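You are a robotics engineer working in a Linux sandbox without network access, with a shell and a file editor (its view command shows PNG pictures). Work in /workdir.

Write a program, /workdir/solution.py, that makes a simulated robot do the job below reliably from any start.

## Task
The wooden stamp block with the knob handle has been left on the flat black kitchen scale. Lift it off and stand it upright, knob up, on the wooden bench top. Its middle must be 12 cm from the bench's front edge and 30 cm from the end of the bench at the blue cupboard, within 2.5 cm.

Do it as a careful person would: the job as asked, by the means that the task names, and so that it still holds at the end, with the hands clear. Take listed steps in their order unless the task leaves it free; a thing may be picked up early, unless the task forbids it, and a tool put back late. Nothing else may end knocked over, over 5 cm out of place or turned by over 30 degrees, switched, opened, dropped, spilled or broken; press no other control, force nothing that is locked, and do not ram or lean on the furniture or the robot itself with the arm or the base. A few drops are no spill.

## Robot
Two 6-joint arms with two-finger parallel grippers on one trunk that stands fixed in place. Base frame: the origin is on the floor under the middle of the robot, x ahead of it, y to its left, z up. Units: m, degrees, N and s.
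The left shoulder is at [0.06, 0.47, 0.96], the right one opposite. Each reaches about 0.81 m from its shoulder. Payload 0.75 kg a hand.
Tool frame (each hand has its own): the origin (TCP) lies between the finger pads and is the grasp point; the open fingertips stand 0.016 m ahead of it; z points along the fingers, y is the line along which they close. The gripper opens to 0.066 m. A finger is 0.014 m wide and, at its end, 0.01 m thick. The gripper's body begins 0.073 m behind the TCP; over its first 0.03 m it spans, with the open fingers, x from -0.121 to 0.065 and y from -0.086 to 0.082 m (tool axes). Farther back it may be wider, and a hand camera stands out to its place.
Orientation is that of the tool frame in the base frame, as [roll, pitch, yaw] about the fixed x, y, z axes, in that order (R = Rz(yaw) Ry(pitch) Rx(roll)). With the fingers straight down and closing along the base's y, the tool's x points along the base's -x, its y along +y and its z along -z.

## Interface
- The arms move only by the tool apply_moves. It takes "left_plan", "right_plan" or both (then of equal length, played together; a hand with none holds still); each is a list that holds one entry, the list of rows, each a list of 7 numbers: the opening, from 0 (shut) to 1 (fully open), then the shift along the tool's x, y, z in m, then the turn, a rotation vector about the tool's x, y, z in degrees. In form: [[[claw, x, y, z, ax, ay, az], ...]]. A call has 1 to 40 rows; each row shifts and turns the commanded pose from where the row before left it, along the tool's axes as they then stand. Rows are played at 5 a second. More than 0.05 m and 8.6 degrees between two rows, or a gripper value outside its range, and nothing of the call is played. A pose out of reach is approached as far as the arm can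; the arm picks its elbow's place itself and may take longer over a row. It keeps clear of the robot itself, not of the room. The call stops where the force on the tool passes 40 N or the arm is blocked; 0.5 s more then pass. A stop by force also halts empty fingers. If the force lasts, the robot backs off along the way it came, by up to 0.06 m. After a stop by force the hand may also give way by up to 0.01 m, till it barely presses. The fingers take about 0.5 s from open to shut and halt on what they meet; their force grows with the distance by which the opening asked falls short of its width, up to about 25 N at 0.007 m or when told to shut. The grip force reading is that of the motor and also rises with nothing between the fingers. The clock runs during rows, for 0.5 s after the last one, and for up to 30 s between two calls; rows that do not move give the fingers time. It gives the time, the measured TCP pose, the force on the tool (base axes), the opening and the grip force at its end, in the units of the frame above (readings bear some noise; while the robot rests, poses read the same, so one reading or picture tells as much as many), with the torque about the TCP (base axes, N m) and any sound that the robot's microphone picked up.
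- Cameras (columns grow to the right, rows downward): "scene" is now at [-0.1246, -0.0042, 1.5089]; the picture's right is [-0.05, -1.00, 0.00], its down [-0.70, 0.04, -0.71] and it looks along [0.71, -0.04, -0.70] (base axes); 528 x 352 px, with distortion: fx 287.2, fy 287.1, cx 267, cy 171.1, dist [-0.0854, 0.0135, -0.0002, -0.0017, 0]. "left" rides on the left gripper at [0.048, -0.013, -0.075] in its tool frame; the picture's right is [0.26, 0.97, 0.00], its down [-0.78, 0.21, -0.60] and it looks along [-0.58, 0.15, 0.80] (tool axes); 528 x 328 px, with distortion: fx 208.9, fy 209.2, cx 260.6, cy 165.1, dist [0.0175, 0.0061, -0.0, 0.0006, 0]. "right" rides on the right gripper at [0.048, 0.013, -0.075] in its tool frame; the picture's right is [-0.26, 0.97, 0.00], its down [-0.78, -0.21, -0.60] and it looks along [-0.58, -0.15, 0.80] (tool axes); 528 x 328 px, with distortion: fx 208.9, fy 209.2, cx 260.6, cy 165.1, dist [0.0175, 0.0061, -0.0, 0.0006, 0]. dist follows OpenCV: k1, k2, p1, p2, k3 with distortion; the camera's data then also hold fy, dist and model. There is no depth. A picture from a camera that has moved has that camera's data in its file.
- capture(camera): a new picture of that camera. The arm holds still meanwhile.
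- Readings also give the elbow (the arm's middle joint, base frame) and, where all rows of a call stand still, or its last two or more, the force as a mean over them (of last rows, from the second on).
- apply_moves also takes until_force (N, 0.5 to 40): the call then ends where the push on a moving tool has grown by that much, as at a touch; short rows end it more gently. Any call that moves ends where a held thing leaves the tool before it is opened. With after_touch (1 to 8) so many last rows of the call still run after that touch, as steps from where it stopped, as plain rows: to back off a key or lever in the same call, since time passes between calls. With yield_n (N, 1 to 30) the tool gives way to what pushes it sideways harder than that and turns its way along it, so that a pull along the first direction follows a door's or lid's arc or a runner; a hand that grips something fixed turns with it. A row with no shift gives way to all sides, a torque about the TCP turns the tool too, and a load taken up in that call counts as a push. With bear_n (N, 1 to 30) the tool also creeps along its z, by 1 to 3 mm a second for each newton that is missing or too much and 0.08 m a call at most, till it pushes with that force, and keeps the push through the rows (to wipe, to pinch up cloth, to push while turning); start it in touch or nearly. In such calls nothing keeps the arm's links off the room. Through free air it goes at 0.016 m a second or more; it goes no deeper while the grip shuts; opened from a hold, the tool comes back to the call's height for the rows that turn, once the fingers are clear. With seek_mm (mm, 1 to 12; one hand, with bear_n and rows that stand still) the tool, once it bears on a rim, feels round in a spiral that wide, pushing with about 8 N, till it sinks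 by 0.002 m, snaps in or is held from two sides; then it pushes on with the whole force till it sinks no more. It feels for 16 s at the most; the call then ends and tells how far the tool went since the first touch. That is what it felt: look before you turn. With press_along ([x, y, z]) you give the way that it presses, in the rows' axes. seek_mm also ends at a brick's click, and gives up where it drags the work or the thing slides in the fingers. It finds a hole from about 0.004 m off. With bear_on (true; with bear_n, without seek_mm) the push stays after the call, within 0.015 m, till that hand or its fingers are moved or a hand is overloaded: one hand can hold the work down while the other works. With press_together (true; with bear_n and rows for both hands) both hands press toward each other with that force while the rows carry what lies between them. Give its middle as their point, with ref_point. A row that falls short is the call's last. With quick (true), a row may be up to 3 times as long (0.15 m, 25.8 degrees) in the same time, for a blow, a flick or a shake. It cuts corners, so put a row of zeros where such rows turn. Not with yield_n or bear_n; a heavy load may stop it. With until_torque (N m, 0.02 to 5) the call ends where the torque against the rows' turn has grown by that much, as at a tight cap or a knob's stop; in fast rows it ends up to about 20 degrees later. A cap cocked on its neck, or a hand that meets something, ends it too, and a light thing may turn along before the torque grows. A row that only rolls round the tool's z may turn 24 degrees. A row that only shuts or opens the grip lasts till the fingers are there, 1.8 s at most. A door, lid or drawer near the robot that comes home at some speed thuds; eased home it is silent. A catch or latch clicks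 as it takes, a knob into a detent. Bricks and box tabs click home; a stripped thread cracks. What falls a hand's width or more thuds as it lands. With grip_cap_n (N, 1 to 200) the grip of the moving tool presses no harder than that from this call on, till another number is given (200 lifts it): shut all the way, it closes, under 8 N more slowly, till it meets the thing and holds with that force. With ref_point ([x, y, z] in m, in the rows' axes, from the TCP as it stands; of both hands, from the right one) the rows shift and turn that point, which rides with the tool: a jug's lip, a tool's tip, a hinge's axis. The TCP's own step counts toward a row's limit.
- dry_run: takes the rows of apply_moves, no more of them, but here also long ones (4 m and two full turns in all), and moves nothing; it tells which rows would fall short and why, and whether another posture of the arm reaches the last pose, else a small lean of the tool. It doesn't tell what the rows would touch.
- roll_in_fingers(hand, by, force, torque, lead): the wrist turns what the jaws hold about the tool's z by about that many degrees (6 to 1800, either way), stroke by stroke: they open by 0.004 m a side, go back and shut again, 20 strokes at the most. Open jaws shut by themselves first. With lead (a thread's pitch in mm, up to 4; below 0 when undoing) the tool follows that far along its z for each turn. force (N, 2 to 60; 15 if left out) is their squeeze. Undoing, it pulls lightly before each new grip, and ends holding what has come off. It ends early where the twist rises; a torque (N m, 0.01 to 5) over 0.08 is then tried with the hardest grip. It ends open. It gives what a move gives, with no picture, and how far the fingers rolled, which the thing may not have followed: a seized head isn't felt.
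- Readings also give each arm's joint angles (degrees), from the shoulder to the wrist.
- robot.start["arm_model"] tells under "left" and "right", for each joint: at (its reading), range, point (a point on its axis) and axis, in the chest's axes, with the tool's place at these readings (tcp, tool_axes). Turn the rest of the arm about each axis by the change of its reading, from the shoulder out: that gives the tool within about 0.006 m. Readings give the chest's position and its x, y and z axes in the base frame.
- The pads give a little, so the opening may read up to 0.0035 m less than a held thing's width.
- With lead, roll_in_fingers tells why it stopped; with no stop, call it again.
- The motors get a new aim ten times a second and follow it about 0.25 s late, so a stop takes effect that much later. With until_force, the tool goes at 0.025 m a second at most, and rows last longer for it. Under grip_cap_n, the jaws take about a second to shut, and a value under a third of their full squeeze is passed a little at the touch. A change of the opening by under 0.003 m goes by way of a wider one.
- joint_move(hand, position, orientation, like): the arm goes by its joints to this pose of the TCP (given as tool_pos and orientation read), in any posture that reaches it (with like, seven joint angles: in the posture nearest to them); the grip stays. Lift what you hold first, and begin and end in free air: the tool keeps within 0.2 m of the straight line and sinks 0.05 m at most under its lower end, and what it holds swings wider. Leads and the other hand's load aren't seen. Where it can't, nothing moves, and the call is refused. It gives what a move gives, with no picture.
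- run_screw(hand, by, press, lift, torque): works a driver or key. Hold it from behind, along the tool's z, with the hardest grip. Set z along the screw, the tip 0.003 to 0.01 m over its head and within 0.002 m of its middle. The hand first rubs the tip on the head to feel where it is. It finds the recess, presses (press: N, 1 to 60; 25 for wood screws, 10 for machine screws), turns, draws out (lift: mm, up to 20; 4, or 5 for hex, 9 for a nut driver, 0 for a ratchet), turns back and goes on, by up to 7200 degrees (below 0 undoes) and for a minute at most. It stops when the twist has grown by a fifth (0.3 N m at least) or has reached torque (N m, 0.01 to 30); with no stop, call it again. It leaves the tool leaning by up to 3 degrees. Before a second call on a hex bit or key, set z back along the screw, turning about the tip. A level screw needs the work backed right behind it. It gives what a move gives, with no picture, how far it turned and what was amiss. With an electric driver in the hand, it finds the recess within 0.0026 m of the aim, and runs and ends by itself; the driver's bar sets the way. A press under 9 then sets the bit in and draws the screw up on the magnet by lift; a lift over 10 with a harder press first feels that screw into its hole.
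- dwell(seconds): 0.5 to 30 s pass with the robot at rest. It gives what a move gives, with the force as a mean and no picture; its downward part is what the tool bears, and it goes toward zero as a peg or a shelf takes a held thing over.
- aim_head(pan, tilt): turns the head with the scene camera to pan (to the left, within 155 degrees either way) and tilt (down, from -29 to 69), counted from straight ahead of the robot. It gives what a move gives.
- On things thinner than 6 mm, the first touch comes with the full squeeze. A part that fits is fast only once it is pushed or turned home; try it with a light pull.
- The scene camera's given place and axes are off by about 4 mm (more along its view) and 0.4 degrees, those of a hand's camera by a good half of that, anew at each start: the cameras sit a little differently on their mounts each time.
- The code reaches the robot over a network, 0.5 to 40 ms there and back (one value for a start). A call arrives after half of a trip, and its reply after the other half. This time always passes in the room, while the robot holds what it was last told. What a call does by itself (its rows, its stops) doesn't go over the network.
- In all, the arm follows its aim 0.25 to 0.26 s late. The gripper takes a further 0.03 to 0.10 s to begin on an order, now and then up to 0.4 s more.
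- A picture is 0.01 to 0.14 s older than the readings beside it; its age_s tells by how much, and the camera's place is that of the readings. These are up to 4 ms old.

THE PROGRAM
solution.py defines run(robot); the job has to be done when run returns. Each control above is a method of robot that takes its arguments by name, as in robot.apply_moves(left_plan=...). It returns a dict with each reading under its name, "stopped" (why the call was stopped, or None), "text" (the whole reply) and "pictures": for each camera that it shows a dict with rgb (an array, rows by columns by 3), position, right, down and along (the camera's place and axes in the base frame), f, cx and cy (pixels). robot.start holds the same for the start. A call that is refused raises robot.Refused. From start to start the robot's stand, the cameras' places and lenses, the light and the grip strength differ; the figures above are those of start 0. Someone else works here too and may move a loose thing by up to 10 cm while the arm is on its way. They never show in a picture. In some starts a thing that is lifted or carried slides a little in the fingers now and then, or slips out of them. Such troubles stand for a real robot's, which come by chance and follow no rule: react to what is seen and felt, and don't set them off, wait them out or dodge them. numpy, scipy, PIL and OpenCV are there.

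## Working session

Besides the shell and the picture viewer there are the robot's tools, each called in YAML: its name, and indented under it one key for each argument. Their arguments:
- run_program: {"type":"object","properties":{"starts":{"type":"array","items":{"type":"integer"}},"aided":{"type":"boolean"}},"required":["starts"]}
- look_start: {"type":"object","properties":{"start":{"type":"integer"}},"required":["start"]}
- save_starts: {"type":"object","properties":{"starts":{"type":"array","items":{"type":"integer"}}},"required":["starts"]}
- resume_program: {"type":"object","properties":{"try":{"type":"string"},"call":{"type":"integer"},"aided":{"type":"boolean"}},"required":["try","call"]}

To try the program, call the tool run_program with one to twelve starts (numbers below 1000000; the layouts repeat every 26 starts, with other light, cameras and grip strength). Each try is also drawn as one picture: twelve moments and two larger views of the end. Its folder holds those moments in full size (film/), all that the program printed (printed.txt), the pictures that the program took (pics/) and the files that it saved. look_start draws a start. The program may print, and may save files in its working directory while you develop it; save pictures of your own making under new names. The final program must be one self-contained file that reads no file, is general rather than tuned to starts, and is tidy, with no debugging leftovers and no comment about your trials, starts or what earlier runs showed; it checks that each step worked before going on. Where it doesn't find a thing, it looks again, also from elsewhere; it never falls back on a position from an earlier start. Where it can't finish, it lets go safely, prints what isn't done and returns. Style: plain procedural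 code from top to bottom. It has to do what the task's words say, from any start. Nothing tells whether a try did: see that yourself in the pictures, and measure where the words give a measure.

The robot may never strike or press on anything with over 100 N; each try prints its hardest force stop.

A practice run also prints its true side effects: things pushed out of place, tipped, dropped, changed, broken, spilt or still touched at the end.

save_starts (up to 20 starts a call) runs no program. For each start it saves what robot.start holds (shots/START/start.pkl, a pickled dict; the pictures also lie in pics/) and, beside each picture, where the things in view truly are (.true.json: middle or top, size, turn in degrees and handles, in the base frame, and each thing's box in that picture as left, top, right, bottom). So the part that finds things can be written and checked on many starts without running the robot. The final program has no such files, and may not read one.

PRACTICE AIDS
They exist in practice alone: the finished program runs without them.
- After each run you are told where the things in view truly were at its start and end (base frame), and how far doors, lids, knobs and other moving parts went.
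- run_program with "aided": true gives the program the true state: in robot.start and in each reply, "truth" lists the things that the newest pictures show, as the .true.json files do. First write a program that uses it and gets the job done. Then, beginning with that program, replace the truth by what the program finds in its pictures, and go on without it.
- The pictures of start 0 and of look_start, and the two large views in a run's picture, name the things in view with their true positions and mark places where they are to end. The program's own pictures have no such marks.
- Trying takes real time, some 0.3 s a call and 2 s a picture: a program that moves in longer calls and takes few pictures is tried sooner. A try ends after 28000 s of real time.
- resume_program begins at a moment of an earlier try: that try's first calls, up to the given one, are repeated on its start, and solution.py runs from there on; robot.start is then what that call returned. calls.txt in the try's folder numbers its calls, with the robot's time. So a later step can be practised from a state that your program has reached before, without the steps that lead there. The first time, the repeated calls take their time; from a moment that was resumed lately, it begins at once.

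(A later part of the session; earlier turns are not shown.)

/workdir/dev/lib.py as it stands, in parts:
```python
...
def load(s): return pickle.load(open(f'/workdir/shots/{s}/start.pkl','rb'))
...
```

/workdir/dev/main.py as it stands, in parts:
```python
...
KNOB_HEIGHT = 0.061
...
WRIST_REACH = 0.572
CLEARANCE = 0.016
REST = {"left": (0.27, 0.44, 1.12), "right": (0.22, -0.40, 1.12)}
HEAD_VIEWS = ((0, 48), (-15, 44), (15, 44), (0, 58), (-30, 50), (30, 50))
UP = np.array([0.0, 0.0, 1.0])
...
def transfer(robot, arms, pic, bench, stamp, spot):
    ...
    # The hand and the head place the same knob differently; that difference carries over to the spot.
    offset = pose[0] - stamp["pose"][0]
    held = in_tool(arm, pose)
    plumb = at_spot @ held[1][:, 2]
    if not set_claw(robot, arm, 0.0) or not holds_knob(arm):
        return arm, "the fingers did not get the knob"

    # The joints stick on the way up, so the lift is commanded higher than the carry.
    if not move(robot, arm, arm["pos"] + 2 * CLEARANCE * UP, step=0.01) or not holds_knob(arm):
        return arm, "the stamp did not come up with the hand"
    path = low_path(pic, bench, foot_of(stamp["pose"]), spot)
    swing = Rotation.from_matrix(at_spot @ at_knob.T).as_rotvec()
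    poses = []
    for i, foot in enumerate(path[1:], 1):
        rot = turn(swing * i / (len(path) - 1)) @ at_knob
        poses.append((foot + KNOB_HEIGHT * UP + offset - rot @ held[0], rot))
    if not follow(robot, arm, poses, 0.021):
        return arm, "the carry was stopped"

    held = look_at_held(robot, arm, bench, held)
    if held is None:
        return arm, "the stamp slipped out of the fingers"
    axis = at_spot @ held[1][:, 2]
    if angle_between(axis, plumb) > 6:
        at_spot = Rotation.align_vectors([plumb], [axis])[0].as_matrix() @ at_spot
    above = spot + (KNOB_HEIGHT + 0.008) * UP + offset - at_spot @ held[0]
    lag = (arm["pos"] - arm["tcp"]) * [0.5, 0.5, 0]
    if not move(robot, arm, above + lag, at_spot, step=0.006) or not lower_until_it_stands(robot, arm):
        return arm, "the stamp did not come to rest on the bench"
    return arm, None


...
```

run_program:
  starts: [15,16,17,18,19,20,21,22,23,24,25,26]

```text
start 15: the program ran to its end; ended at 31 s after 27 calls; force stops 0; side effects: none; picture: runs/007_start15/film.png
truly, at the start (base frame, m): rubber stamp middle [0.462, 0.2, 0.957], turned 0.0 degrees; packing bench top top [0.619, 0.4, 0.9], turned -90.0 degrees; kitchen scale middle [0.444, 0.2, 0.909], turned -90.0 degrees; kitchen scale tare button middle [0.358, 0.145, 0.919], slid to -0.0 (shut 0.0, open 0.002); lot card middle [0.384, 0.43, 0.901], turned -90.0 degrees; large sizing ring middle [0.66, 0.136, 0.949], turned 0.0 degrees; marker pen middle [0.674, 0.3, 0.909], turned -82.0 degrees; lot card middle [0.394, 0.58, 0.901], turned -86.0 degrees; ink pad middle [0.584, 0.54, 0.908], turned 0.0 degrees; right packing bench drawer middle [0.492, 0.071, 0.778], slid to 0.0 (shut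 0.0, open 0.415); small onion middle [0.657, -0.094, 0.938], turned 0.0 degrees; onion middle [0.666, -0.024, 0.941], turned 0.0 degrees; onion middle [0.664, -0.191, 0.939], turned 0.0 degrees; pen middle [0.754, 0.46, 0.905], turned -78.0 degrees; lid middle [0.824, 0.23, 0.996], turned -90.0 degrees
truly, at the end (base frame, m): rubber stamp middle [0.414, -0.059, 0.939], turned -22.0 degrees; packing bench top top [0.619, 0.4, 0.9], turned -90.0 degrees; lot card middle [0.384, 0.43, 0.901], turned -90.0 degrees; lot card middle [0.394, 0.58, 0.901], turned -86.0 degrees; kitchen scale middle [0.444, 0.2, 0.909], turned -90.0 degrees; kitchen scale tare button middle [0.358, 0.145, 0.919], slid to -0.0 (shut 0.0, open 0.002); ink pad middle [0.584, 0.54, 0.908], turned 0.0 degrees
truly, parts that move: kitchen scale tare button slides from 0 (shut) to 2 (open) mm: -0 at the start, -0 to -0 on the way, -0 at the end; right packing bench drawer slides from 0 (shut) to 415 (open) mm: 0 at the start, 0 to 0 on the way, 0 at the end
Done: the stamp stands 11.7 cm from the front edge and 29.2 cm from the end at the cupboard.

start 16: the program ran to its end; ended at 31 s after 27 calls; force stops 0; side effects: none; picture: runs/007_start16/film.png
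truly, at the start (base frame, m): rubber stamp middle [0.462, 0.2, 0.957], turned 0.0 degrees; packing bench top top [0.619, 0.4, 0.9], turned -90.0 degrees; kitchen scale middle [0.444, 0.2, 0.909], turned -90.0 degrees; kitchen scale tare button middle [0.358, 0.145, 0.919], slid to -0.0 (shut 0.0, open 0.002); lot card middle [0.384, 0.43, 0.901], turned -90.0 degrees; large sizing ring middle [0.66, 0.136, 0.949], turned 0.0 degrees; marker pen middle [0.674, 0.3, 0.909], turned -82.0 degrees; lot card middle [0.394, 0.58, 0.901], turned -86.0 degrees; right packing bench drawer middle [0.492, 0.071, 0.778], slid to 0.0 (shut 0.0, open 0.415); ink pad middle [0.584, 0.54, 0.908], turned 0.0 degrees; small onion middle [0.657, -0.094, 0.938], turned 0.0 degrees; onion middle [0.666, -0.024, 0.941], turned 0.0 degrees; onion middle [0.664, -0.191, 0.939], turned 0.0 degrees
truly, at the end (base frame, m): rubber stamp middle [0.415, -0.059, 0.939], turned -21.0 degrees; packing bench top top [0.619, 0.4, 0.9], turned -90.0 degrees; lot card middle [0.384, 0.43, 0.901], turned -90.0 degrees; lot card middle [0.394, 0.58, 0.901], turned -86.0 degrees; kitchen scale middle [0.444, 0.2, 0.909], turned -90.0 degrees; ink pad middle [0.584, 0.54, 0.908], turned 0.0 degrees
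truly, parts that move: kitchen scale tare button slides from 0 (shut) to 2 (open) mm: -0 at the start, -0 to -0 on the way, -0 at the end; right packing bench drawer slides from 0 (shut) to 415 (open) mm: 0 at the start, 0 to 0 on the way, 0 at the end
Done: the stamp stands 11.8 cm from the front edge and 29.2 cm from the end at the cupboard.

start 17: the program ran to its end; ended at 32 s after 27 calls; force stops 0; side effects: none; picture: runs/007_start17/film.png
truly, at the start (base frame, m): rubber stamp middle [0.462, 0.2, 0.957], turned 0.0 degrees; packing bench top top [0.619, 0.4, 0.9], turned -90.0 degrees; lot card middle [0.394, 0.58, 0.901], turned -86.0 degrees; kitchen scale tare button middle [0.358, 0.145, 0.919], slid to -0.0 (shut 0.0, open 0.002); microfibre cloth middle [0.485, 0.969, 0.903]; kitchen scale middle [0.444, 0.2, 0.909], turned -90.0 degrees; left packing bench drawer middle [0.492, 0.729, 0.778], slid to 0.0 (shut 0.0, open 0.415); lot card middle [0.384, 0.43, 0.901], turned -90.0 degrees; right packing bench drawer middle [0.492, 0.071, 0.778], slid to 0.0 (shut 0.0, open 0.415); small onion middle [0.657, -0.094, 0.938], turned 0.0 degrees; scrubbing brush middle [0.674, 0.733, 0.942], turned -90.0 degrees; onion middle [0.666, -0.024, 0.941], turned 0.0 degrees; ink pad middle [0.584, 0.54, 0.908], turned 0.0 degrees; onion middle [0.664, -0.191, 0.939], turned 0.0 degrees
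truly, at the end (base frame, m): rubber stamp middle [0.425, -0.046, 0.939], turned -21.0 degrees; packing bench top top [0.619, 0.4, 0.9], turned -90.0 degrees; lot card middle [0.384, 0.43, 0.901], turned -90.0 degrees; lot card middle [0.394, 0.58, 0.901], turned -86.0 degrees; kitchen scale middle [0.444, 0.2, 0.909], turned -90.0 degrees; kitchen scale tare button middle [0.358, 0.145, 0.919], slid to -0.0 (shut 0.0, open 0.002); ink pad middle [0.584, 0.54, 0.908], turned 0.0 degrees
truly, parts that move: kitchen scale tare button slides from 0 (shut) to 2 (open) mm: -0 at the start, -0 to -0 on the way, -0 at the end; left packing bench drawer slides from 0 (shut) to 415 (open) mm: 0 at the start, 0 to 0 on the way, 0 at the end; right packing bench drawer slides from 0 (shut) to 415 (open) mm: 0 at the start, 0 to 0 on the way, 0 at the end
Done: the stamp stands 12.5 cm from the front edge and 30.0 cm from the end at the cupboard.

start 18: the program ran to its end; ended at 32 s after 27 calls; force stops 0; side effects: none; picture: runs/007_start18/film.png
truly, at the start (base frame, m): rubber stamp middle [0.462, 0.2, 0.957], turned 0.0 degrees; packing bench top top [0.619, 0.4, 0.9], turned -90.0 degrees; kitchen scale tare button middle [0.358, 0.145, 0.919], slid to -0.0 (shut 0.0, open 0.002); kitchen scale middle [0.444, 0.2, 0.909], turned -90.0 degrees; lot card middle [0.384, 0.43, 0.901], turned -90.0 degrees; large sizing ring middle [0.66, 0.136, 0.949], turned 0.0 degrees; small onion middle [0.657, -0.094, 0.938], turned 0.0 degrees; right packing bench drawer middle [0.492, 0.071, 0.778], slid to 0.0 (shut 0.0, open 0.415); onion middle [0.666, -0.024, 0.941], turned 0.0 degrees; onion middle [0.664, -0.191, 0.939], turned 0.0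 degrees; marker pen middle [0.674, 0.3, 0.909], turned -82.0 degrees
truly, at the end (base frame, m): rubber stamp middle [0.422, -0.046, 0.939], turned -21.0 degrees; packing bench top top [0.619, 0.4, 0.9], turned -90.0 degrees; lot card middle [0.384, 0.43, 0.901], turned -90.0 degrees; lot card middle [0.394, 0.58, 0.901], turned -86.0 degrees; kitchen scale middle [0.444, 0.2, 0.909], turned -90.0 degrees; kitchen scale tare button middle [0.358, 0.145, 0.919], slid to -0.0 (shut 0.0, open 0.002); ink pad middle [0.584, 0.54, 0.908], turned 0.0 degrees
truly, parts that move: kitchen scale tare button slides from 0 (shut) to 2 (open) mm: -0 at the start, -0 to -0 on the way, -0 at the end; right packing bench drawer slides from 0 (shut) to 415 (open) mm: 0 at the start, 0 to 0 on the way, 0 at the end
Done: the stamp stands 12.3 cm from the front edge and 30.1 cm from the end at the cupboard.

start 19: the program ran to its end; ended at 33 s after 27 calls; force stops 0; side effects: none; picture: runs/007_start19/film.png
truly, at the start (base frame, m): rubber stamp middle [0.462, 0.2, 0.957], turned 0.0 degrees; packing bench top top [0.619, 0.4, 0.9], turned -90.0 degrees; kitchen scale middle [0.444, 0.2, 0.909], turned -90.0 degrees; kitchen scale tare button middle [0.358, 0.145, 0.919], slid to -0.0 (shut 0.0, open 0.002); lot card middle [0.384, 0.43, 0.901], turned -90.0 degrees; large sizing ring middle [0.66, 0.136, 0.949], turned 0.0 degrees; marker pen middle [0.674, 0.3, 0.909], turned -82.0 degrees; lot card middle [0.394, 0.58, 0.901], turned -86.0 degrees; right packing bench drawer middle [0.492, 0.071, 0.778], slid to 0.0 (shut 0.0, open 0.415); ink pad middle [0.584, 0.54, 0.908], turned 0.0 degrees; small onion middle [0.657, -0.094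, 0.938], turned 0.0 degrees; onion middle [0.666, -0.024, 0.941], turned 0.0 degrees; onion middle [0.664, -0.191, 0.939], turned 0.0 degrees; onion middle [0.732, 0.02, 0.944], turned 0.0 degrees
truly, at the end (base frame, m): rubber stamp middle [0.421, -0.047, 0.939], turned -21.0 degrees; packing bench top top [0.619, 0.4, 0.9], turned -90.0 degrees; lot card middle [0.384, 0.43, 0.901], turned -90.0 degrees; lot card middle [0.394, 0.58, 0.901], turned -86.0 degrees; kitchen scale middle [0.444, 0.2, 0.909], turned -90.0 degrees; ink pad middle [0.584, 0.54, 0.908], turned 0.0 degrees
truly, parts that move: kitchen scale tare button slides from 0 (shut) to 2 (open) mm: -0 at the start, -0 to -0 on the way, -0 at the end; right packing bench drawer slides from 0 (shut) to 415 (open) mm: 0 at the start, 0 to 0 on the way, 0 at the end
Done: the stamp stands 12.1 cm from the front edge and 29.7 cm from the end at the cupboard.

start 20: the program ran to its end; ended at 34 s after 27 calls; force stops 0; side effects: none; picture: runs/007_start20/film.png
truly, at the start (base frame, m): rubber stamp middle [0.462, 0.2, 0.957], turned 0.0 degrees; packing bench top top [0.619, 0.4, 0.9], turned -90.0 degrees; lot card middle [0.394, 0.58, 0.901], turned -86.0 degrees; kitchen scale tare button middle [0.358, 0.145, 0.919], slid to -0.0 (shut 0.0, open 0.002); microfibre cloth middle [0.485, 0.969, 0.903]; kitchen scale middle [0.444, 0.2, 0.909], turned -90.0 degrees; left packing bench drawer middle [0.492, 0.729, 0.778], slid to 0.0 (shut 0.0, open 0.415); lot card middle [0.384, 0.43, 0.901], turned -90.0 degrees; right packing bench drawer middle [0.492, 0.071, 0.778], slid to 0.0 (shut 0.0, open 0.415); small onion middle [0.657, -0.094, 0.938],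 turned 0.0 degrees; onion middle [0.666, -0.024, 0.941], turned 0.0 degrees; scrubbing brush middle [0.674, 0.733, 0.942], turned -90.0 degrees; ink pad middle [0.584, 0.54, 0.908], turned 0.0 degrees; onion middle [0.664, -0.191, 0.939], turned 0.0 degrees; large sizing ring middle [0.66, 0.136, 0.949], turned 0.0 degrees
truly, at the end (base frame, m): rubber stamp middle [0.426, -0.046, 0.939], turned -21.0 degrees; packing bench top top [0.619, 0.4, 0.9], turned -90.0 degrees; lot card middle [0.384, 0.43, 0.901], turned -90.0 degrees; lot card middle [0.394, 0.58, 0.901], turned -86.0 degrees; kitchen scale middle [0.444, 0.2, 0.909], turned -90.0 degrees; kitchen scale tare button middle [0.358, 0.145, 0.919], slid to -0.0 (shut 0.0, open 0.002); ink pad middle [0.584, 0.54, 0.908], turned 0.0 degrees
truly, parts that move: kitchen scale tare button slides from 0 (shut) to 2 (open) mm: -0 at the start, -0 to -0 on the way, -0 at the end; left packing bench drawer slides from 0 (shut) to 415 (open) mm: 0 at the start, 0 to 0 on the way, 0 at the end; right packing bench drawer slides from 0 (shut) to 415 (open) mm: 0 at the start, 0 to 0 on the way, 0 at the end
Done: the stamp stands 12.7 cm from the front edge and 30.2 cm from the end at the cupboard.

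start 21: the program ran to its end; ended at 32 s after 27 calls; force stops 0; side effects: none; picture: runs/007_start21/film.png
truly, at the start (base frame, m): rubber stamp middle [0.462, 0.2, 0.957], turned 0.0 degrees; packing bench top top [0.619, 0.4, 0.9], turned -90.0 degrees; lot card middle [0.394, 0.58, 0.901], turned -86.0 degrees; kitchen scale tare button middle [0.358, 0.145, 0.919], slid to -0.0 (shut 0.0, open 0.002); microfibre cloth middle [0.485, 0.969, 0.903]; left packing bench drawer middle [0.492, 0.729, 0.778], slid to 0.0 (shut 0.0, open 0.415); kitchen scale middle [0.444, 0.2, 0.909], turned -90.0 degrees; lot card middle [0.384, 0.43, 0.901], turned -90.0 degrees; right packing bench drawer middle [0.492, 0.071, 0.778], slid to 0.0 (shut 0.0, open 0.415); small onion middle [0.657, -0.094, 0.938], turned 0.0 degrees; onion middle [0.666, -0.024, 0.941], turned 0.0 degrees; scrubbing brush middle [0.674, 0.733, 0.942], turned -90.0 degrees; ink pad middle [0.584, 0.54, 0.908], turned 0.0 degrees; onion middle [0.664, -0.191, 0.939], turned 0.0 degrees; large sizing ring middle [0.66, 0.136, 0.949], turned 0.0 degrees
truly, at the end (base frame, m): rubber stamp middle [0.419, -0.056, 0.939], turned -22.0 degrees; packing bench top top [0.619, 0.4, 0.9], turned -90.0 degrees; lot card middle [0.384, 0.43, 0.901], turned -90.0 degrees; lot card middle [0.394, 0.58, 0.901], turned -86.0 degrees; kitchen scale middle [0.444, 0.2, 0.909], turned -90.0 degrees; ink pad middle [0.584, 0.54, 0.908], turned 0.0 degrees
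truly, parts that move: kitchen scale tare button slides from 0 (shut) to 2 (open) mm: -0 at the start, -0 to -0 on the way, -0 at the end; left packing bench drawer slides from 0 (shut) to 415 (open) mm: 0 at the start, 0 to 0 on the way, 0 at the end; right packing bench drawer slides from 0 (shut) to 415 (open) mm: 0 at the start, 0 to 0 on the way, 0 at the end
Done: the stamp stands 12.1 cm from the front edge and 29.4 cm from the end at the cupboard.

start 22: the program ran to its end; ended at 32 s after 27 calls; force stops 0; side effects: none; picture: runs/007_start22/film.png
truly, at the start (base frame, m): rubber stamp middle [0.462, 0.2, 0.957], turned 0.0 degrees; packing bench top top [0.619, 0.4, 0.9], turned -90.0 degrees; lot card middle [0.394, 0.58, 0.901], turned -86.0 degrees; kitchen scale tare button middle [0.358, 0.145, 0.919], slid to -0.0 (shut 0.0, open 0.002); microfibre cloth middle [0.485, 0.969, 0.903]; kitchen scale middle [0.444, 0.2, 0.909], turned -90.0 degrees; left packing bench drawer middle [0.492, 0.729, 0.778], slid to 0.0 (shut 0.0, open 0.415); lot card middle [0.384, 0.43, 0.901], turned -90.0 degrees; right packing bench drawer middle [0.492, 0.071, 0.778], slid to 0.0 (shut 0.0, open 0.415); small onion middle [0.657, -0.094, 0.938], turned 0.0 degrees; onion middle [0.666, -0.024, 0.941], turned 0.0 degrees; scrubbing brush middle [0.674, 0.733, 0.942], turned -90.0 degrees; ink pad middle [0.584, 0.54, 0.908], turned 0.0 degrees; onion middle [0.664, -0.191, 0.939], turned 0.0 degrees; large sizing ring middle [0.66, 0.136, 0.949], turned 0.0 degrees
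truly, at the end (base frame, m): rubber stamp middle [0.416, -0.058, 0.939], turned -22.0 degrees; packing bench top top [0.619, 0.4, 0.9], turned -90.0 degrees; lot card middle [0.384, 0.43, 0.901], turned -90.0 degrees; lot card middle [0.394, 0.58, 0.901], turned -86.0 degrees; kitchen scale middle [0.444, 0.2, 0.909], turned -90.0 degrees; ink pad middle [0.584, 0.54, 0.908], turned 0.0 degrees
truly, parts that move: kitchen scale tare button slides from 0 (shut) to 2 (open) mm: -0 at the start, -0 to -0 on the way, -0 at the end; left packing bench drawer slides from 0 (shut) to 415 (open) mm: 0 at the start, 0 to 0 on the way, 0 at the end; right packing bench drawer slides from 0 (shut) to 415 (open) mm: 0 at the start, 0 to 0 on the way, 0 at the end
Done: the stamp stands 11.8 cm from the front edge and 29.3 cm from the end at the cupboard.

start 23: the program ran to its end; ended at 32 s after 27 calls; force stops 0; side effects: none; picture: runs/007_start23/film.png
truly, at the start (base frame, m): rubber stamp middle [0.462, 0.2, 0.957], turned 0.0 degrees; packing bench top top [0.619, 0.4, 0.9], turned -90.0 degrees; kitchen scale tare button middle [0.358, 0.145, 0.919], slid to -0.0 (shut 0.0, open 0.002); lot card middle [0.394, 0.58, 0.901], turned -86.0 degrees; kitchen scale middle [0.444, 0.2, 0.909], turned -90.0 degrees; microfibre cloth middle [0.485, 0.969, 0.903]; left packing bench drawer middle [0.492, 0.729, 0.778], slid to 0.0 (shut 0.0, open 0.415); right packing bench drawer middle [0.492, 0.071, 0.778], slid to 0.0 (shut 0.0, open 0.415); lot card middle [0.384, 0.43, 0.901], turned -90.0 degrees; small onion middle [0.657, -0.094, 0.938], turned 0.0 degrees; onion middle [0.666, -0.024, 0.941], turned 0.0 degrees; scrubbing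 brush middle [0.674, 0.733, 0.942], turned -90.0 degrees; ink pad middle [0.584, 0.54, 0.908], turned 0.0 degrees; onion middle [0.664, -0.191, 0.939], turned 0.0 degrees; large sizing ring middle [0.66, 0.136, 0.949], turned 0.0 degrees
truly, at the end (base frame, m): rubber stamp middle [0.423, -0.048, 0.939], turned -22.0 degrees; packing bench top top [0.619, 0.4, 0.9], turned -90.0 degrees; lot card middle [0.384, 0.43, 0.901], turned -90.0 degrees; lot card middle [0.394, 0.58, 0.901], turned -86.0 degrees; kitchen scale middle [0.444, 0.2, 0.909], turned -90.0 degrees; ink pad middle [0.584, 0.54, 0.908], turned 0.0 degrees
truly, parts that move: kitchen scale tare button slides from 0 (shut) to 2 (open) mm: -0 at the start, -0 to -0 on the way, -0 at the end; left packing bench drawer slides from 0 (shut) to 415 (open) mm: 0 at the start, 0 to 0 on the way, 0 at the end; right packing bench drawer slides from 0 (shut) to 415 (open) mm: 0 at the start, 0 to 0 on the way, 0 at the end
Done: the stamp stands 12.3 cm from the front edge and 29.9 cm from the end at the cupboard.

start 24: the program ran to its end; ended at 31 s after 27 calls; force stops 0; side effects: none; picture: runs/007_start24/film.png
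truly, at the start (base frame, m): rubber stamp middle [0.462, 0.2, 0.957], turned 0.0 degrees; packing bench top top [0.619, 0.4, 0.9], turned -90.0 degrees; kitchen scale tare button middle [0.358, 0.145, 0.919], slid to -0.0 (shut 0.0, open 0.002); kitchen scale middle [0.444, 0.2, 0.909], turned -90.0 degrees; lot card middle [0.384, 0.43, 0.901], turned -90.0 degrees; right packing bench drawer middle [0.492, 0.071, 0.778], slid to 0.0 (shut 0.0, open 0.415); small onion middle [0.657, -0.094, 0.938], turned 0.0 degrees; large sizing ring middle [0.66, 0.136, 0.949], turned 0.0 degrees; onion middle [0.666, -0.024, 0.941], turned 0.0 degrees; onion middle [0.664, -0.191, 0.939], turned 0.0 degrees; lot card middle [0.394, 0.58, 0.901], turned -86.0 degrees
truly, at the end (base frame, m): rubber stamp middle [0.426, -0.051, 0.939], turned -22.0 degrees; packing bench top top [0.619, 0.4, 0.9], turned -90.0 degrees; lot card middle [0.384, 0.43, 0.901], turned -90.0 degrees; lot card middle [0.394, 0.58, 0.901], turned -86.0 degrees; kitchen scale middle [0.444, 0.2, 0.909], turned -90.0 degrees; ink pad middle [0.584, 0.54, 0.908], turned 0.0 degrees
truly, parts that move: kitchen scale tare button slides from 0 (shut) to 2 (open) mm: -0 at the start, -0 to -0 on the way, -0 at the end; right packing bench drawer slides from 0 (shut) to 415 (open) mm: 0 at the start, 0 to 0 on the way, 0 at the end
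Done: the stamp stands 12.7 cm from the front edge and 29.8 cm from the end at the cupboard.

start 25: the program ran to its end; ended at 32 s after 27 calls; force stops 0; side effects: none; picture: runs/007_start25/film.png
truly, at the start (base frame, m): rubber stamp middle [0.462, 0.2, 0.957], turned 0.0 degrees; packing bench top top [0.619, 0.4, 0.9], turned -90.0 degrees; kitchen scale tare button middle [0.358, 0.145, 0.919], slid to -0.0 (shut 0.0, open 0.002); kitchen scale middle [0.444, 0.2, 0.909], turned -90.0 degrees; lot card middle [0.384, 0.43, 0.901], turned -90.0 degrees; large sizing ring middle [0.66, 0.136, 0.949], turned 0.0 degrees; right packing bench drawer middle [0.492, 0.071, 0.778], slid to 0.0 (shut 0.0, open 0.415); small onion middle [0.657, -0.094, 0.938], turned 0.0 degrees; onion middle [0.666, -0.024, 0.941], turned 0.0 degrees; onion middle [0.664, -0.191, 0.939], turned 0.0 degrees; marker pen middle [0.674, 0.3, 0.909], turned -82.0 degrees
truly, at the end (base frame, m): rubber stamp middle [0.419, -0.055, 0.939], turned -22.0 degrees; packing bench top top [0.619, 0.4, 0.9], turned -90.0 degrees; lot card middle [0.384, 0.43, 0.901], turned -90.0 degrees; lot card middle [0.394, 0.58, 0.901], turned -86.0 degrees; kitchen scale middle [0.444, 0.2, 0.909], turned -90.0 degrees; ink pad middle [0.584, 0.54, 0.908], turned 0.0 degrees
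truly, parts that move: kitchen scale tare button slides from 0 (shut) to 2 (open) mm: -0 at the start, -0 to -0 on the way, -0 at the end; right packing bench drawer slides from 0 (shut) to 415 (open) mm: 0 at the start, 0 to 0 on the way, 0 at the end
Done: the stamp stands 12.1 cm from the front edge and 29.5 cm from the end at the cupboard.

start 26: the program ran to its end; ended at 33 s after 27 calls; force stops 0; side effects: none; picture: runs/007_start26/film.png
truly, at the start (base frame, m): rubber stamp middle [0.462, 0.15, 0.957], turned 0.0 degrees; packing bench top top [0.619, 0.35, 0.9], turned -90.0 degrees; kitchen scale tare button middle [0.358, 0.095, 0.919], slid to -0.0 (shut 0.0, open 0.002); lot card middle [0.394, 0.53, 0.901], turned -86.0 degrees; kitchen scale middle [0.444, 0.15, 0.909], turned -90.0 degrees; lot card middle [0.384, 0.38, 0.901], turned -90.0 degrees; right packing bench drawer middle [0.492, 0.021, 0.778], slid to 0.0 (shut 0.0, open 0.415); microfibre cloth middle [0.485, 0.919, 0.903]; small onion middle [0.657, -0.144, 0.938], turned 0.0 degrees; left packing bench drawer middle [0.492, 0.679, 0.778], slid to 0.0 (shut 0.0, open 0.415); onion middle [0.666, -0.074, 0.941], turned 0.0 degrees; onion middle [0.664, -0.241, 0.939], turned 0.0 degrees; ink pad middle [0.584, 0.49, 0.908], turned 0.0 degrees
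truly, at the end (base frame, m): rubber stamp middle [0.422, -0.098, 0.939], turned -20.0 degrees; packing bench top top [0.619, 0.35, 0.9], turned -90.0 degrees; lot card middle [0.384, 0.38, 0.901], turned -90.0 degrees; lot card middle [0.394, 0.53, 0.901], turned -86.0 degrees; ink pad middle [0.584, 0.49, 0.908], turned 0.0 degrees; kitchen scale middle [0.444, 0.15, 0.909], turned -90.0 degrees
truly, parts that move: kitchen scale tare button slides from 0 (shut) to 2 (open) mm: -0 at the start, -0 to -0 on the way, -0 at the end; right packing bench drawer slides from 0 (shut) to 415 (open) mm: 0 at the start, 0 to 0 on the way, 0 at the end; left packing bench drawer slides from 0 (shut) to 415 (open) mm: 0 at the start, 0 to 0 on the way, 0 at the end
Done: the stamp stands 12.3 cm from the front edge and 29.8 cm from the end at the cupboard.
```

```bash
cd /workdir && for s in 15 16 17 18 19 20 21 22 23 24 25 26; do echo "== $s"; grep -E "^(13|14|15|17|18|19|20|21|22) |find_held|find_stamp" runs/007_start$s/log.txt | sed -e 's/apply //' | cut -c1-125; done | head -150
```

```text
== 15
    find_stamp [0.4724 0.2022 0.979 ] axis [0. 0.] yaw -176 stands True on 0.918 score 0.89
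    refind_stamp [0.4558 0.1974 0.9829] axis [-1.  2.] yaw 178
    refind_stamp [0.4539 0.2001 0.9827] axis [-2.  2.] yaw 179
    refind_stamp [0.4539 0.2015 0.9827] axis [-1.  2.] yaw 179
    refind_stamp [0.4543 0.202  0.9819] axis [-1.  2.] yaw 179
13 l 14.3 [0.4545, 0.2018, 0.9828] [180.0, 33.8, 147.1] F [-10.1, 7.6, -0.9] w 0.0292   
14 l 15.6 [0.4569, 0.2008, 1.0007] [179.8, 32.2, 147.2] F [-3.1, 1.3, -8.3] w 0.0292   
15 l 19.2 [0.404, -0.048, 0.9686] [-179.8, 33.9, 125.2] F [-13.1, 18.6, -4.9] w 0.0292   
    find_held_stamp [ 0.4026 -0.0489  0.9682] axis [-1.  2.] yaw 157
17 l 20.3 [0.4055, -0.0509, 0.965] [-179.8, 33.9, 125.1] F [-8.0, 12.4, 2.1] w 0.0292   
18 l 21.0 [0.4067, -0.0527, 0.9652] [-179.8, 34.6, 125.0] F [1.8, -2.7, 7.3] w 0.0292   
19 l 21.7 [0.4073, -0.0538, 0.9648] [-179.8, 35.0, 125.0] F [4.2, -7.3, 11.2] w 0.0292   
20 l 22.4 [0.408, -0.0548, 0.9646] [-179.9, 35.7, 124.8] F [8.0, -13.6, 16.8] w 0.0292   
21 l 23.1 [0.408, -0.0549, 0.9647] [-179.9, 35.7, 124.8] F [-0.9, 1.6, 4.6] w 0.0292   
22 l 24.5 [0.408, -0.0548, 0.9648] [-179.9, 35.7, 124.8] F [3.8, -5.8, 1.9] w 0.066   
    find_stamp [ 0.4202 -0.0597  0.961 ] axis [0. 0.] yaw 157 stands True on 0.900 score 0.93
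== 16
    find_stamp [0.4667 0.2052 0.979 ] axis [0. 0.] yaw -173 stands True on 0.918 score 0.78
    refind_stamp [0.4628 0.2023 0.9701] axis [4. 3.] yaw -179
    refind_stamp [0.4644 0.208  0.9728] axis [4. 3.] yaw -178
    refind_stamp [0.4649 0.2079 0.9743] axis [4. 3.] yaw -178
    refind_stamp [0.4652 0.2087 0.9752] axis [4. 3.] yaw -178
13 l 14.1 [0.4662, 0.2074, 0.9751] [180.0, 33.8, 146.9] F [-9.7, 6.5, 0.0] w 0.0294   
14 l 15.4 [0.468, 0.2071, 0.9909] [180.0, 32.0, 147.0] F [0.0, 0.0, -10.3] w 0.0294   
15 l 18.9 [0.4172, -0.0418, 0.9612] [-180.0, 33.7, 125.1] F [-13.0, 19.7, -4.5] w 0.0294   
    find_held_stamp [ 0.4149 -0.0392  0.9618] axis [4. 2.] yaw 161
17 l 20.0 [0.42, -0.0467, 0.9594] [-180.0, 34.1, 125.0] F [-11.6, 18.3, 2.0] w 0.0294   
18 l 20.7 [0.421, -0.0482, 0.9594] [-180.0, 34.7, 125.0] F [-6.4, 9.5, 5.4] w 0.0294   
19 l 21.4 [0.422, -0.0499, 0.9595] [180.0, 35.2, 125.0] F [1.9, -0.5, 9.6] w 0.0294   
20 l 22.1 [0.4226, -0.0506, 0.9593] [-180.0, 35.5, 125.0] F [3.7, -2.7, 11.5] w 0.0294   
21 l 22.9 [0.4227, -0.0507, 0.9593] [179.9, 35.6, 124.9] F [-6.9, 9.1, 4.8] w 0.0294   
22 l 23.8 [0.422, -0.0495, 0.9507] [179.9, 34.3, 124.9] F [-3.8, 5.3, 1.2] w 0.066   
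    find_stamp [ 0.4181 -0.0565  0.961 ] axis [0. 0.] yaw -19 stands True on 0.900 score 0.93
== 17
    find_stamp [0.452 0.198 0.979] axis [0. 0.] yaw 3 stands True on 0.918 score 0.87
    refind_stamp [0.4619 0.2029 0.9788] axis [-0.  1.] yaw 2
    refind_stamp [0.463  0.2021 0.979 ] axis [0. 1.] yaw 2
    refind_stamp [0.4628 0.2014 0.9796] axis [0. 1.] yaw 2
    refind_stamp [0.4634 0.2009 0.9791] axis [1. 1.] yaw 2
13 l 15.2 [0.465, 0.2019, 0.9797] [-180.0, 33.7, 145.4] F [-12.6, 8.6, -0.6] w 0.0293   
14 l 16.5 [0.465, 0.2005, 0.9944] [-179.9, 32.0, 145.4] F [0.2, 1.0, -10.7] w 0.0293   
15 l 20.1 [0.4235, -0.036, 0.9652] [-179.8, 33.6, 124.7] F [-14.5, 20.2, -4.6] w 0.0293   
    find_held_stamp [ 0.4237 -0.0346  0.9655] axis [ 1. -3.] yaw -23
17 l 21.3 [0.4232, -0.0407, 0.9612] [-179.9, 33.8, 124.5] F [-10.9, 16.8, -0.1] w 0.0293   
18 l 22.0 [0.4235, -0.0425, 0.9609] [179.8, 34.3, 124.2] F [-4.0, 7.3, 3.8] w 0.0293   
19 l 22.8 [0.4246, -0.0445, 0.9609] [179.8, 34.9, 124.2] F [2.0, -2.0, 9.0] w 0.0293   
20 l 23.5 [0.4253, -0.0458, 0.9609] [179.7, 35.5, 124.2] F [9.2, -10.9, 14.7] w 0.0293   
21 l 24.2 [0.4252, -0.0458, 0.9609] [179.7, 35.5, 124.2] F [-6.1, 10.3, 3.1] w 0.0293   
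22 l 25.1 [0.4235, -0.0444, 0.9535] [179.7, 34.2, 124.2] F [4.5, -5.4, 6.2] w 0.0654   
    find_stamp [ 0.4163 -0.045   0.961 ] axis [0. 0.] yaw -19 stands True on 0.900 score 0.93
== 18
    find_stamp [0.4546 0.2046 0.979 ] axis [0. 0.] yaw 6 stands True on 0.918 score 0.90
    refind_stamp [0.4598 0.1952 0.9841] axis [-1.  3.] yaw -1
    refind_stamp [0.4589 0.1989 0.9823] axis [-1.  3.] yaw -0
    refind_stamp [0.4586 0.2001 0.9819] axis [-2.  3.] yaw -0
    refind_stamp [0.4592 0.2009 0.981 ] axis [-1.  3.] yaw 0
13 l 14.4 [0.4607, 0.2004, 0.9823] [179.9, 33.9, 145.9] F [-7.9, 5.7, -0.1] w 0.0298   
14 l 15.8 [0.4618, 0.2001, 0.9984] [179.9, 32.2, 145.9] F [-2.6, 1.1, -9.1] w 0.0298   
15 l 19.3 [0.416, -0.0391, 0.9705] [-179.8, 33.9, 125.0] F [-12.8, 19.4, -4.5] w 0.0298   
    find_held_stamp [ 0.4151 -0.0375  0.9701] axis [-1.  2.] yaw -21
17 l 20.5 [0.417, -0.042, 0.9646] [-179.8, 33.9, 124.9] F [-12.7, 18.0, -0.3] w 0.0298   
18 l 21.2 [0.4179, -0.0439, 0.9646] [-179.8, 34.4, 124.9] F [-4.1, 7.5, 4.4] w 0.0298   
19 l 21.9 [0.4188, -0.0451, 0.9646] [-179.8, 35.0, 124.9] F [3.1, -2.7, 8.8] w 0.0298   
20 l 22.7 [0.4194, -0.0464, 0.9648] [-179.8, 35.5, 124.9] F [5.1, -5.8, 12.8] w 0.0298   
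21 l 23.4 [0.4194, -0.0465, 0.9648] [-179.8, 35.5, 124.9] F [-2.7, 6.0, 6.1] w 0.0298   
22 l 24.8 [0.4196, -0.0466, 0.965] [-179.8, 35.6, 124.9] F [6.1, -8.7, 3.6] w 0.0659   
    find_stamp [ 0.4145 -0.0393  0.961 ] axis [0. 0.] yaw -19 stands True on 0.900 score 0.92
== 19
    find_stamp [0.4568 0.2039 0.979 ] axis [0. 0.] yaw 7 stands True on 0.918 score 0.89
    refind_stamp [0.4605 0.1939 0.9846] axis [-1.  3.] yaw 1
    refind_stamp [0.4591 0.1962 0.9827] axis [-1.  3.] yaw 2
    refind_stamp [0.4588 0.1963 0.9819] axis [-1.  3.] yaw 2
    refind_stamp [0.459  0.197  0.9812] axis [-1.  3.] yaw 2
13 l 15.0 [0.4602, 0.1955, 0.9829] [179.7, 34.0, 145.8] F [-11.1, 7.2, -0.1] w 0.0299   
14 l 16.3 [0.461, 0.1942, 0.9997] [179.9, 32.4, 145.9] F [-1.1, -0.6, -8.8] w 0.0299   
15 l 19.9 [0.4159, -0.0428, 0.9702] [-179.8, 33.7, 125.2] F [-12.7, 18.7, -4.2] w 0.0299   
    find_held_stamp [ 0.4126 -0.0434  0.9694] axis [-0.  2.] yaw -18
17 l 21.1 [0.4168, -0.0455, 0.9656] [-179.8, 33.8, 125.0] F [-12.8, 17.7, -0.5] w 0.0299   
18 l 21.8 [0.418, -0.0471, 0.9654] [-179.8, 34.3, 125.0] F [-1.0, 1.3, 6.8] w 0.0299   
19 l 22.6 [0.4189, -0.0486, 0.9651] [-179.8, 34.9, 125.0] F [1.0, -4.1, 8.8] w 0.0299   
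20 l 23.3 [0.4199, -0.0495, 0.9652] [-179.8, 35.5, 125.0] F [5.8, -10.7, 14.0] w 0.0299   
21 l 24.1 [0.4199, -0.0495, 0.9653] [-179.8, 35.5, 125.0] F [-2.9, 3.8, 5.2] w 0.0299   
22 l 25.4 [0.42, -0.0494, 0.9654] [-179.8, 35.4, 125.0] F [3.5, -7.2, 2.8] w 0.0656   
    find_stamp [ 0.4153 -0.0417  0.961 ] axis [0. 0.] yaw 160 stands True on 0.900 score 0.91
== 20
    find_stamp [0.4533 0.1992 0.979 ] axis [0. 0.] yaw 8 stands True on 0.918 score 0.83
    refind_stamp [0.4667 0.1944 0.9801] axis [-1. -0.] yaw -3
    refind_stamp [0.4638 0.1964 0.9805] axis [-2. -0.] yaw -2
    refind_stamp [0.4635 0.197  0.9798] axis [-2. -0.] yaw -2
    refind_stamp [0.4635 0.1971 0.9796] axis [-2. -0.] yaw -2
13 l 15.6 [0.4651, 0.1969, 0.9811] [179.9, 33.9, 145.3] F [-10.3, 6.7, 0.4] w 0.0297   
14 l 16.9 [0.4667, 0.1959, 0.9979] [179.9, 32.4, 145.2] F [-0.8, -0.8, -8.4] w 0.0297   
15 l 20.5 [0.4232, -0.0442, 0.9693] [179.8, 34.0, 124.5] F [-12.8, 17.1, -4.9] w 0.0297   
    find_held_stamp [ 0.4225 -0.042   0.968 ] axis [-3.  1.] yaw -23
17 l 21.7 [0.4237, -0.0487, 0.9627] [179.8, 33.9, 124.3] F [-11.1, 18.1, -2.9] w 0.0297   
18 l 22.5 [0.4242, -0.0497, 0.9627] [179.8, 34.1, 124.3] F [-1.1, 2.3, 5.3] w 0.0297   
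19 l 23.2 [0.4253, -0.051, 0.9626] [179.8, 34.7, 124.3] F [5.5, -6.8, 11.6] w 0.0297   
20 l 23.9 [0.4257, -0.0519, 0.9626] [179.8, 35.2, 124.4] F [8.5, -12.0, 14.7] w 0.0297   
21 l 24.6 [0.4256, -0.0518, 0.9627] [179.8, 35.2, 124.4] F [-8.0, 11.8, 1.5] w 0.0297   
22 l 26.4 [0.4256, -0.0518, 0.9627] [179.8, 35.2, 124.4] F [4.1, -7.5, 2.7] w 0.0653   
    find_stamp [ 0.4198 -0.0444  0.961 ] axis [0. 0.] yaw -20 stands True on 0.900 score 0.93
== 21
    find_stamp [0.4634 0.2031 0.979 ] axis [0. 0.] yaw 9 stands True on 0.918 score 0.85
    refind_stamp [0.4597 0.2065 0.9716] axis [ 1. -4.] yaw -4
    refind_stamp [0.4596 0.203  0.9743] axis [ 1. -3.] yaw -4
    refind_stamp [0.4593 0.2031 0.9762] axis [ 0. -3.] yaw -3
    refind_stamp [0.4604 0.2022 0.9758] axis [ 1. -3.] yaw -4
13 l 14.9 [0.4608, 0.2027, 0.9758] [179.9, 33.8, 146.3] F [-9.5, 5.4, -0.9] w 0.0292   
14 l 16.2 [0.4614, 0.2024, 0.99] [179.8, 32.0, 146.3] F [1.2, -1.8, -9.0] w 0.0292   
15 l 19.8 [0.4144, -0.0427, 0.9609] [179.9, 33.7, 124.8] F [-10.6, 18.4, -3.8] w 0.0292   
    find_held_stamp [ 0.4135 -0.041   0.9621] axis [-1. -3.] yaw -25
17 l 20.9 [0.4157, -0.047, 0.9582] [179.9, 33.8, 124.9] F [-9.8, 15.7, 1.0] w 0.0292   
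18 l 21.6 [0.4164, -0.0487, 0.9584] [179.9, 34.3, 124.9] F [-3.5, 7.5, 4.5] w 0.0292   
19 l 22.3 [0.4172, -0.0502, 0.9579] [179.9, 34.7, 124.9] F [0.2, 0.6, 8.5] w 0.0292   
20 l 23.0 [0.4176, -0.0514, 0.9581] [179.9, 35.2, 124.8] F [0.4, 1.1, 10.8] w 0.0292   
21 l 23.7 [0.4177, -0.0515, 0.9581] [179.8, 35.3, 124.8] F [-0.5, 2.8, 6.3] w 0.0292   
22 l 24.6 [0.4164, -0.0498, 0.9512] [179.9, 34.5, 124.9] F [2.9, -3.3, 6.7] w 0.0661   
    find_stamp [ 0.4186 -0.0535  0.961 ] axis [0. 0.] yaw 158 stands True on 0.900 score 0.93
== 22
    find_stamp [0.4594 0.2053 0.979 ] axis [0. 0.] yaw 5 stands True on 0.918 score 0.89
    refind_stamp [0.4553 0.2075 0.9736] axis [2. 1.] yaw 2
    refind_stamp [0.4559 0.2073 0.9747] axis [2. 2.] yaw 2
    refind_stamp [0.4553 0.2065 0.9761] axis [2. 1.] yaw 2
    refind_stamp [0.456  0.2062 0.9763] axis [2. 1.] yaw 3
13 l 14.9 [0.4565, 0.206, 0.9753] [-179.9, 33.8, 146.6] F [-10.4, 6.6, -0.1] w 0.0297   
14 l 16.3 [0.4587, 0.2047, 0.9923] [180.0, 32.1, 146.6] F [-1.3, 0.9, -9.5] w 0.0297   
15 l 20.0 [0.4111, -0.0399, 0.9631] [-179.9, 33.6, 125.0] F [-11.9, 18.8, -2.3] w 0.0297   
    find_held_stamp [ 0.4092 -0.0406  0.9644] axis [ 2. -1.] yaw -19
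17 l 21.2 [0.4119, -0.0427, 0.9575] [179.9, 33.8, 124.6] F [-11.9, 17.1, -1.0] w 0.0297   
18 l 21.9 [0.4131, -0.0443, 0.9574] [179.9, 34.3, 124.6] F [-5.1, 7.9, 3.4] w 0.0297   
19 l 22.7 [0.414, -0.0458, 0.957] [179.9, 34.8, 124.6] F [-1.9, 1.5, 7.4] w 0.0297   
20 l 23.4 [0.4146, -0.0467, 0.9568] [179.9, 35.3, 124.6] F [3.4, -5.5, 11.3] w 0.0297   
21 l 24.1 [0.4148, -0.047, 0.9568] [179.9, 35.5, 124.6] F [-2.2, 2.2, 4.5] w 0.0297   
22 l 25.1 [0.4134, -0.0449, 0.9511] [180.0, 34.3, 124.5] F [4.0, -5.3, 6.6] w 0.0657   
    find_stamp [ 0.4136 -0.0524  0.961 ] axis [0. 0.] yaw -21 stands True on 0.900 score 0.92
== 23
    find_stamp [0.4682 0.2035 0.979 ] axis [0. 0.] yaw 9 stands True on 0.918 score 0.79
    refind_stamp [0.4707 0.192  0.9808] axis [-0.  0.] yaw 1
    refind_stamp [0.4636 0.1917 0.9813] axis [-1.  1.] yaw 2
    refind_stamp [0.4622 0.1907 0.9806] axis [-1.  1.] yaw 1
    refind_stamp [0.4616 0.1906 0.9802] axis [-1.  1.] yaw 2
13 l 14.5 [0.4634, 0.1894, 0.982] [179.9, 33.8, 146.8] F [-9.7, 7.7, 0.9] w 0.0294   
14 l 15.8 [0.4651, 0.1882, 0.9993] [179.8, 32.5, 146.7] F [-1.6, 0.7, -8.4] w 0.0294   
15 l 19.4 [0.4155, -0.054, 0.969] [180.0, 33.7, 125.3] F [-11.6, 18.5, -3.9] w 0.0294   
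    find_held_stamp [ 0.4124 -0.0525  0.9678] axis [-2.  1.] yaw -20
17 l 20.5 [0.417, -0.0561, 0.9622] [179.9, 33.3, 125.1] F [-11.7, 17.4, -2.3] w 0.0294   
18 l 21.2 [0.418, -0.0578, 0.9626] [179.9, 33.9, 125.1] F [-2.2, 3.3, 5.4] w 0.0294   
19 l 21.9 [0.4188, -0.0594, 0.9624] [180.0, 34.5, 125.2] F [3.6, -4.8, 10.9] w 0.0294   
20 l 22.8 [0.4197, -0.0608, 0.9623] [-179.9, 35.2, 125.3] F [8.0, -12.2, 15.1] w 0.0294   
```

View /workdir/runs/007_start15/film.png

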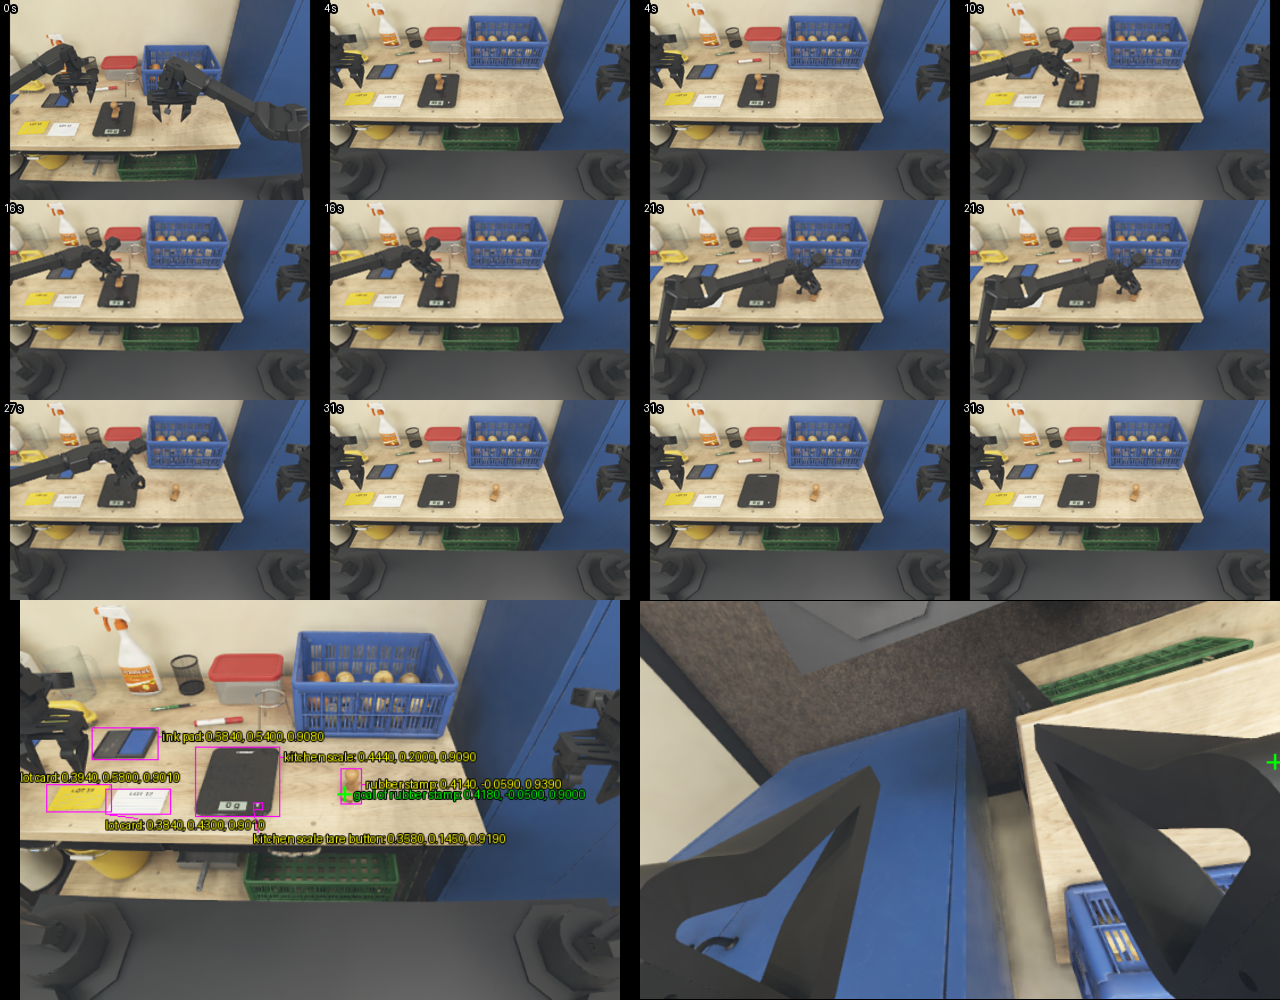

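```bash
cd /workdir && python - <<'E'
p='dev/main.py'; s=open(p).read()
s=s.replace("CLEARANCE = 0.016\n","CLEARANCE = 0.035\nSAG = 0.010\n")
s=s.replace("arm[\"pos\"] + 2 * CLEARANCE * UP, step=0.01)","arm[\"pos\"] + (CLEARANCE + SAG) * UP, step=0.01)")
s=s.replace("""    above = spot + (KNOB_HEIGHT + 0.008) * UP + offset - at_spot @ held[0]
    lag = (arm["pos"] - arm["tcp"]) * [0.5, 0.5, 0]
""","""    above = spot + (KNOB_HEIGHT + 0.008 + SAG) * UP + offset - at_spot @ held[0]
    lag = (arm["pos"] - arm["tcp"]) * [0.5, 0.5, 0]
""")
open(p,'w').write(s)
E
cat dev/main.py dev/hook.py > solution.py; python -c "
import pickle;d=pickle.load(open('shots/0/start.pkl','rb'));print(d['arm_model']['left']);print(d['arm_model']['right']['range'])"
```

```text
{'at': [49.9, 5.52, 0.0, 79.8, -0.07, 95.34, 49.77], 'range': [[-175.0, 175.0], [-104.0, 70.0], [0.0, 0.0], [2.0, 178.0], [-175.0, 175.0], [-105.0, 126.0], [-175.0, 175.0]], 'point': [[0.06, 0.47, -0.048], [0.06, 0.47, 0.0], [0.06, 0.47, 0.0], [0.1168, 0.4026, 0.2929], [0.2452, 0.2501, 0.3092], [0.3094, 0.1738, 0.3173], [0.3087, 0.1749, 0.2126]], 'axis': [[0.0, 0.0, -1.0], [0.765, 0.6441, 0.0], [0.0, 0.0, 0.0], [0.765, 0.6441, 0.0], [-0.6419, 0.7624, -0.0816], [0.7649, 0.6441, 0.0012], [0.0066, -0.0096, 0.9999]], 'slides': [False, False, False, False, False, False, False], 'tcp': [0.3081, 0.1758, 0.1176], 'tool_axes': [[-1.0, 0.0015, 0.0058], [0.0015, 1.0, 0.0096], [-0.0058, 0.0096, -0.9999]]}
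[[-175.0, 175.0], [-104.0, 70.0], [0.0, 0.0], [2.0, 178.0], [-175.0, 175.0], [-105.0, 126.0], [-175.0, 175.0]]
```

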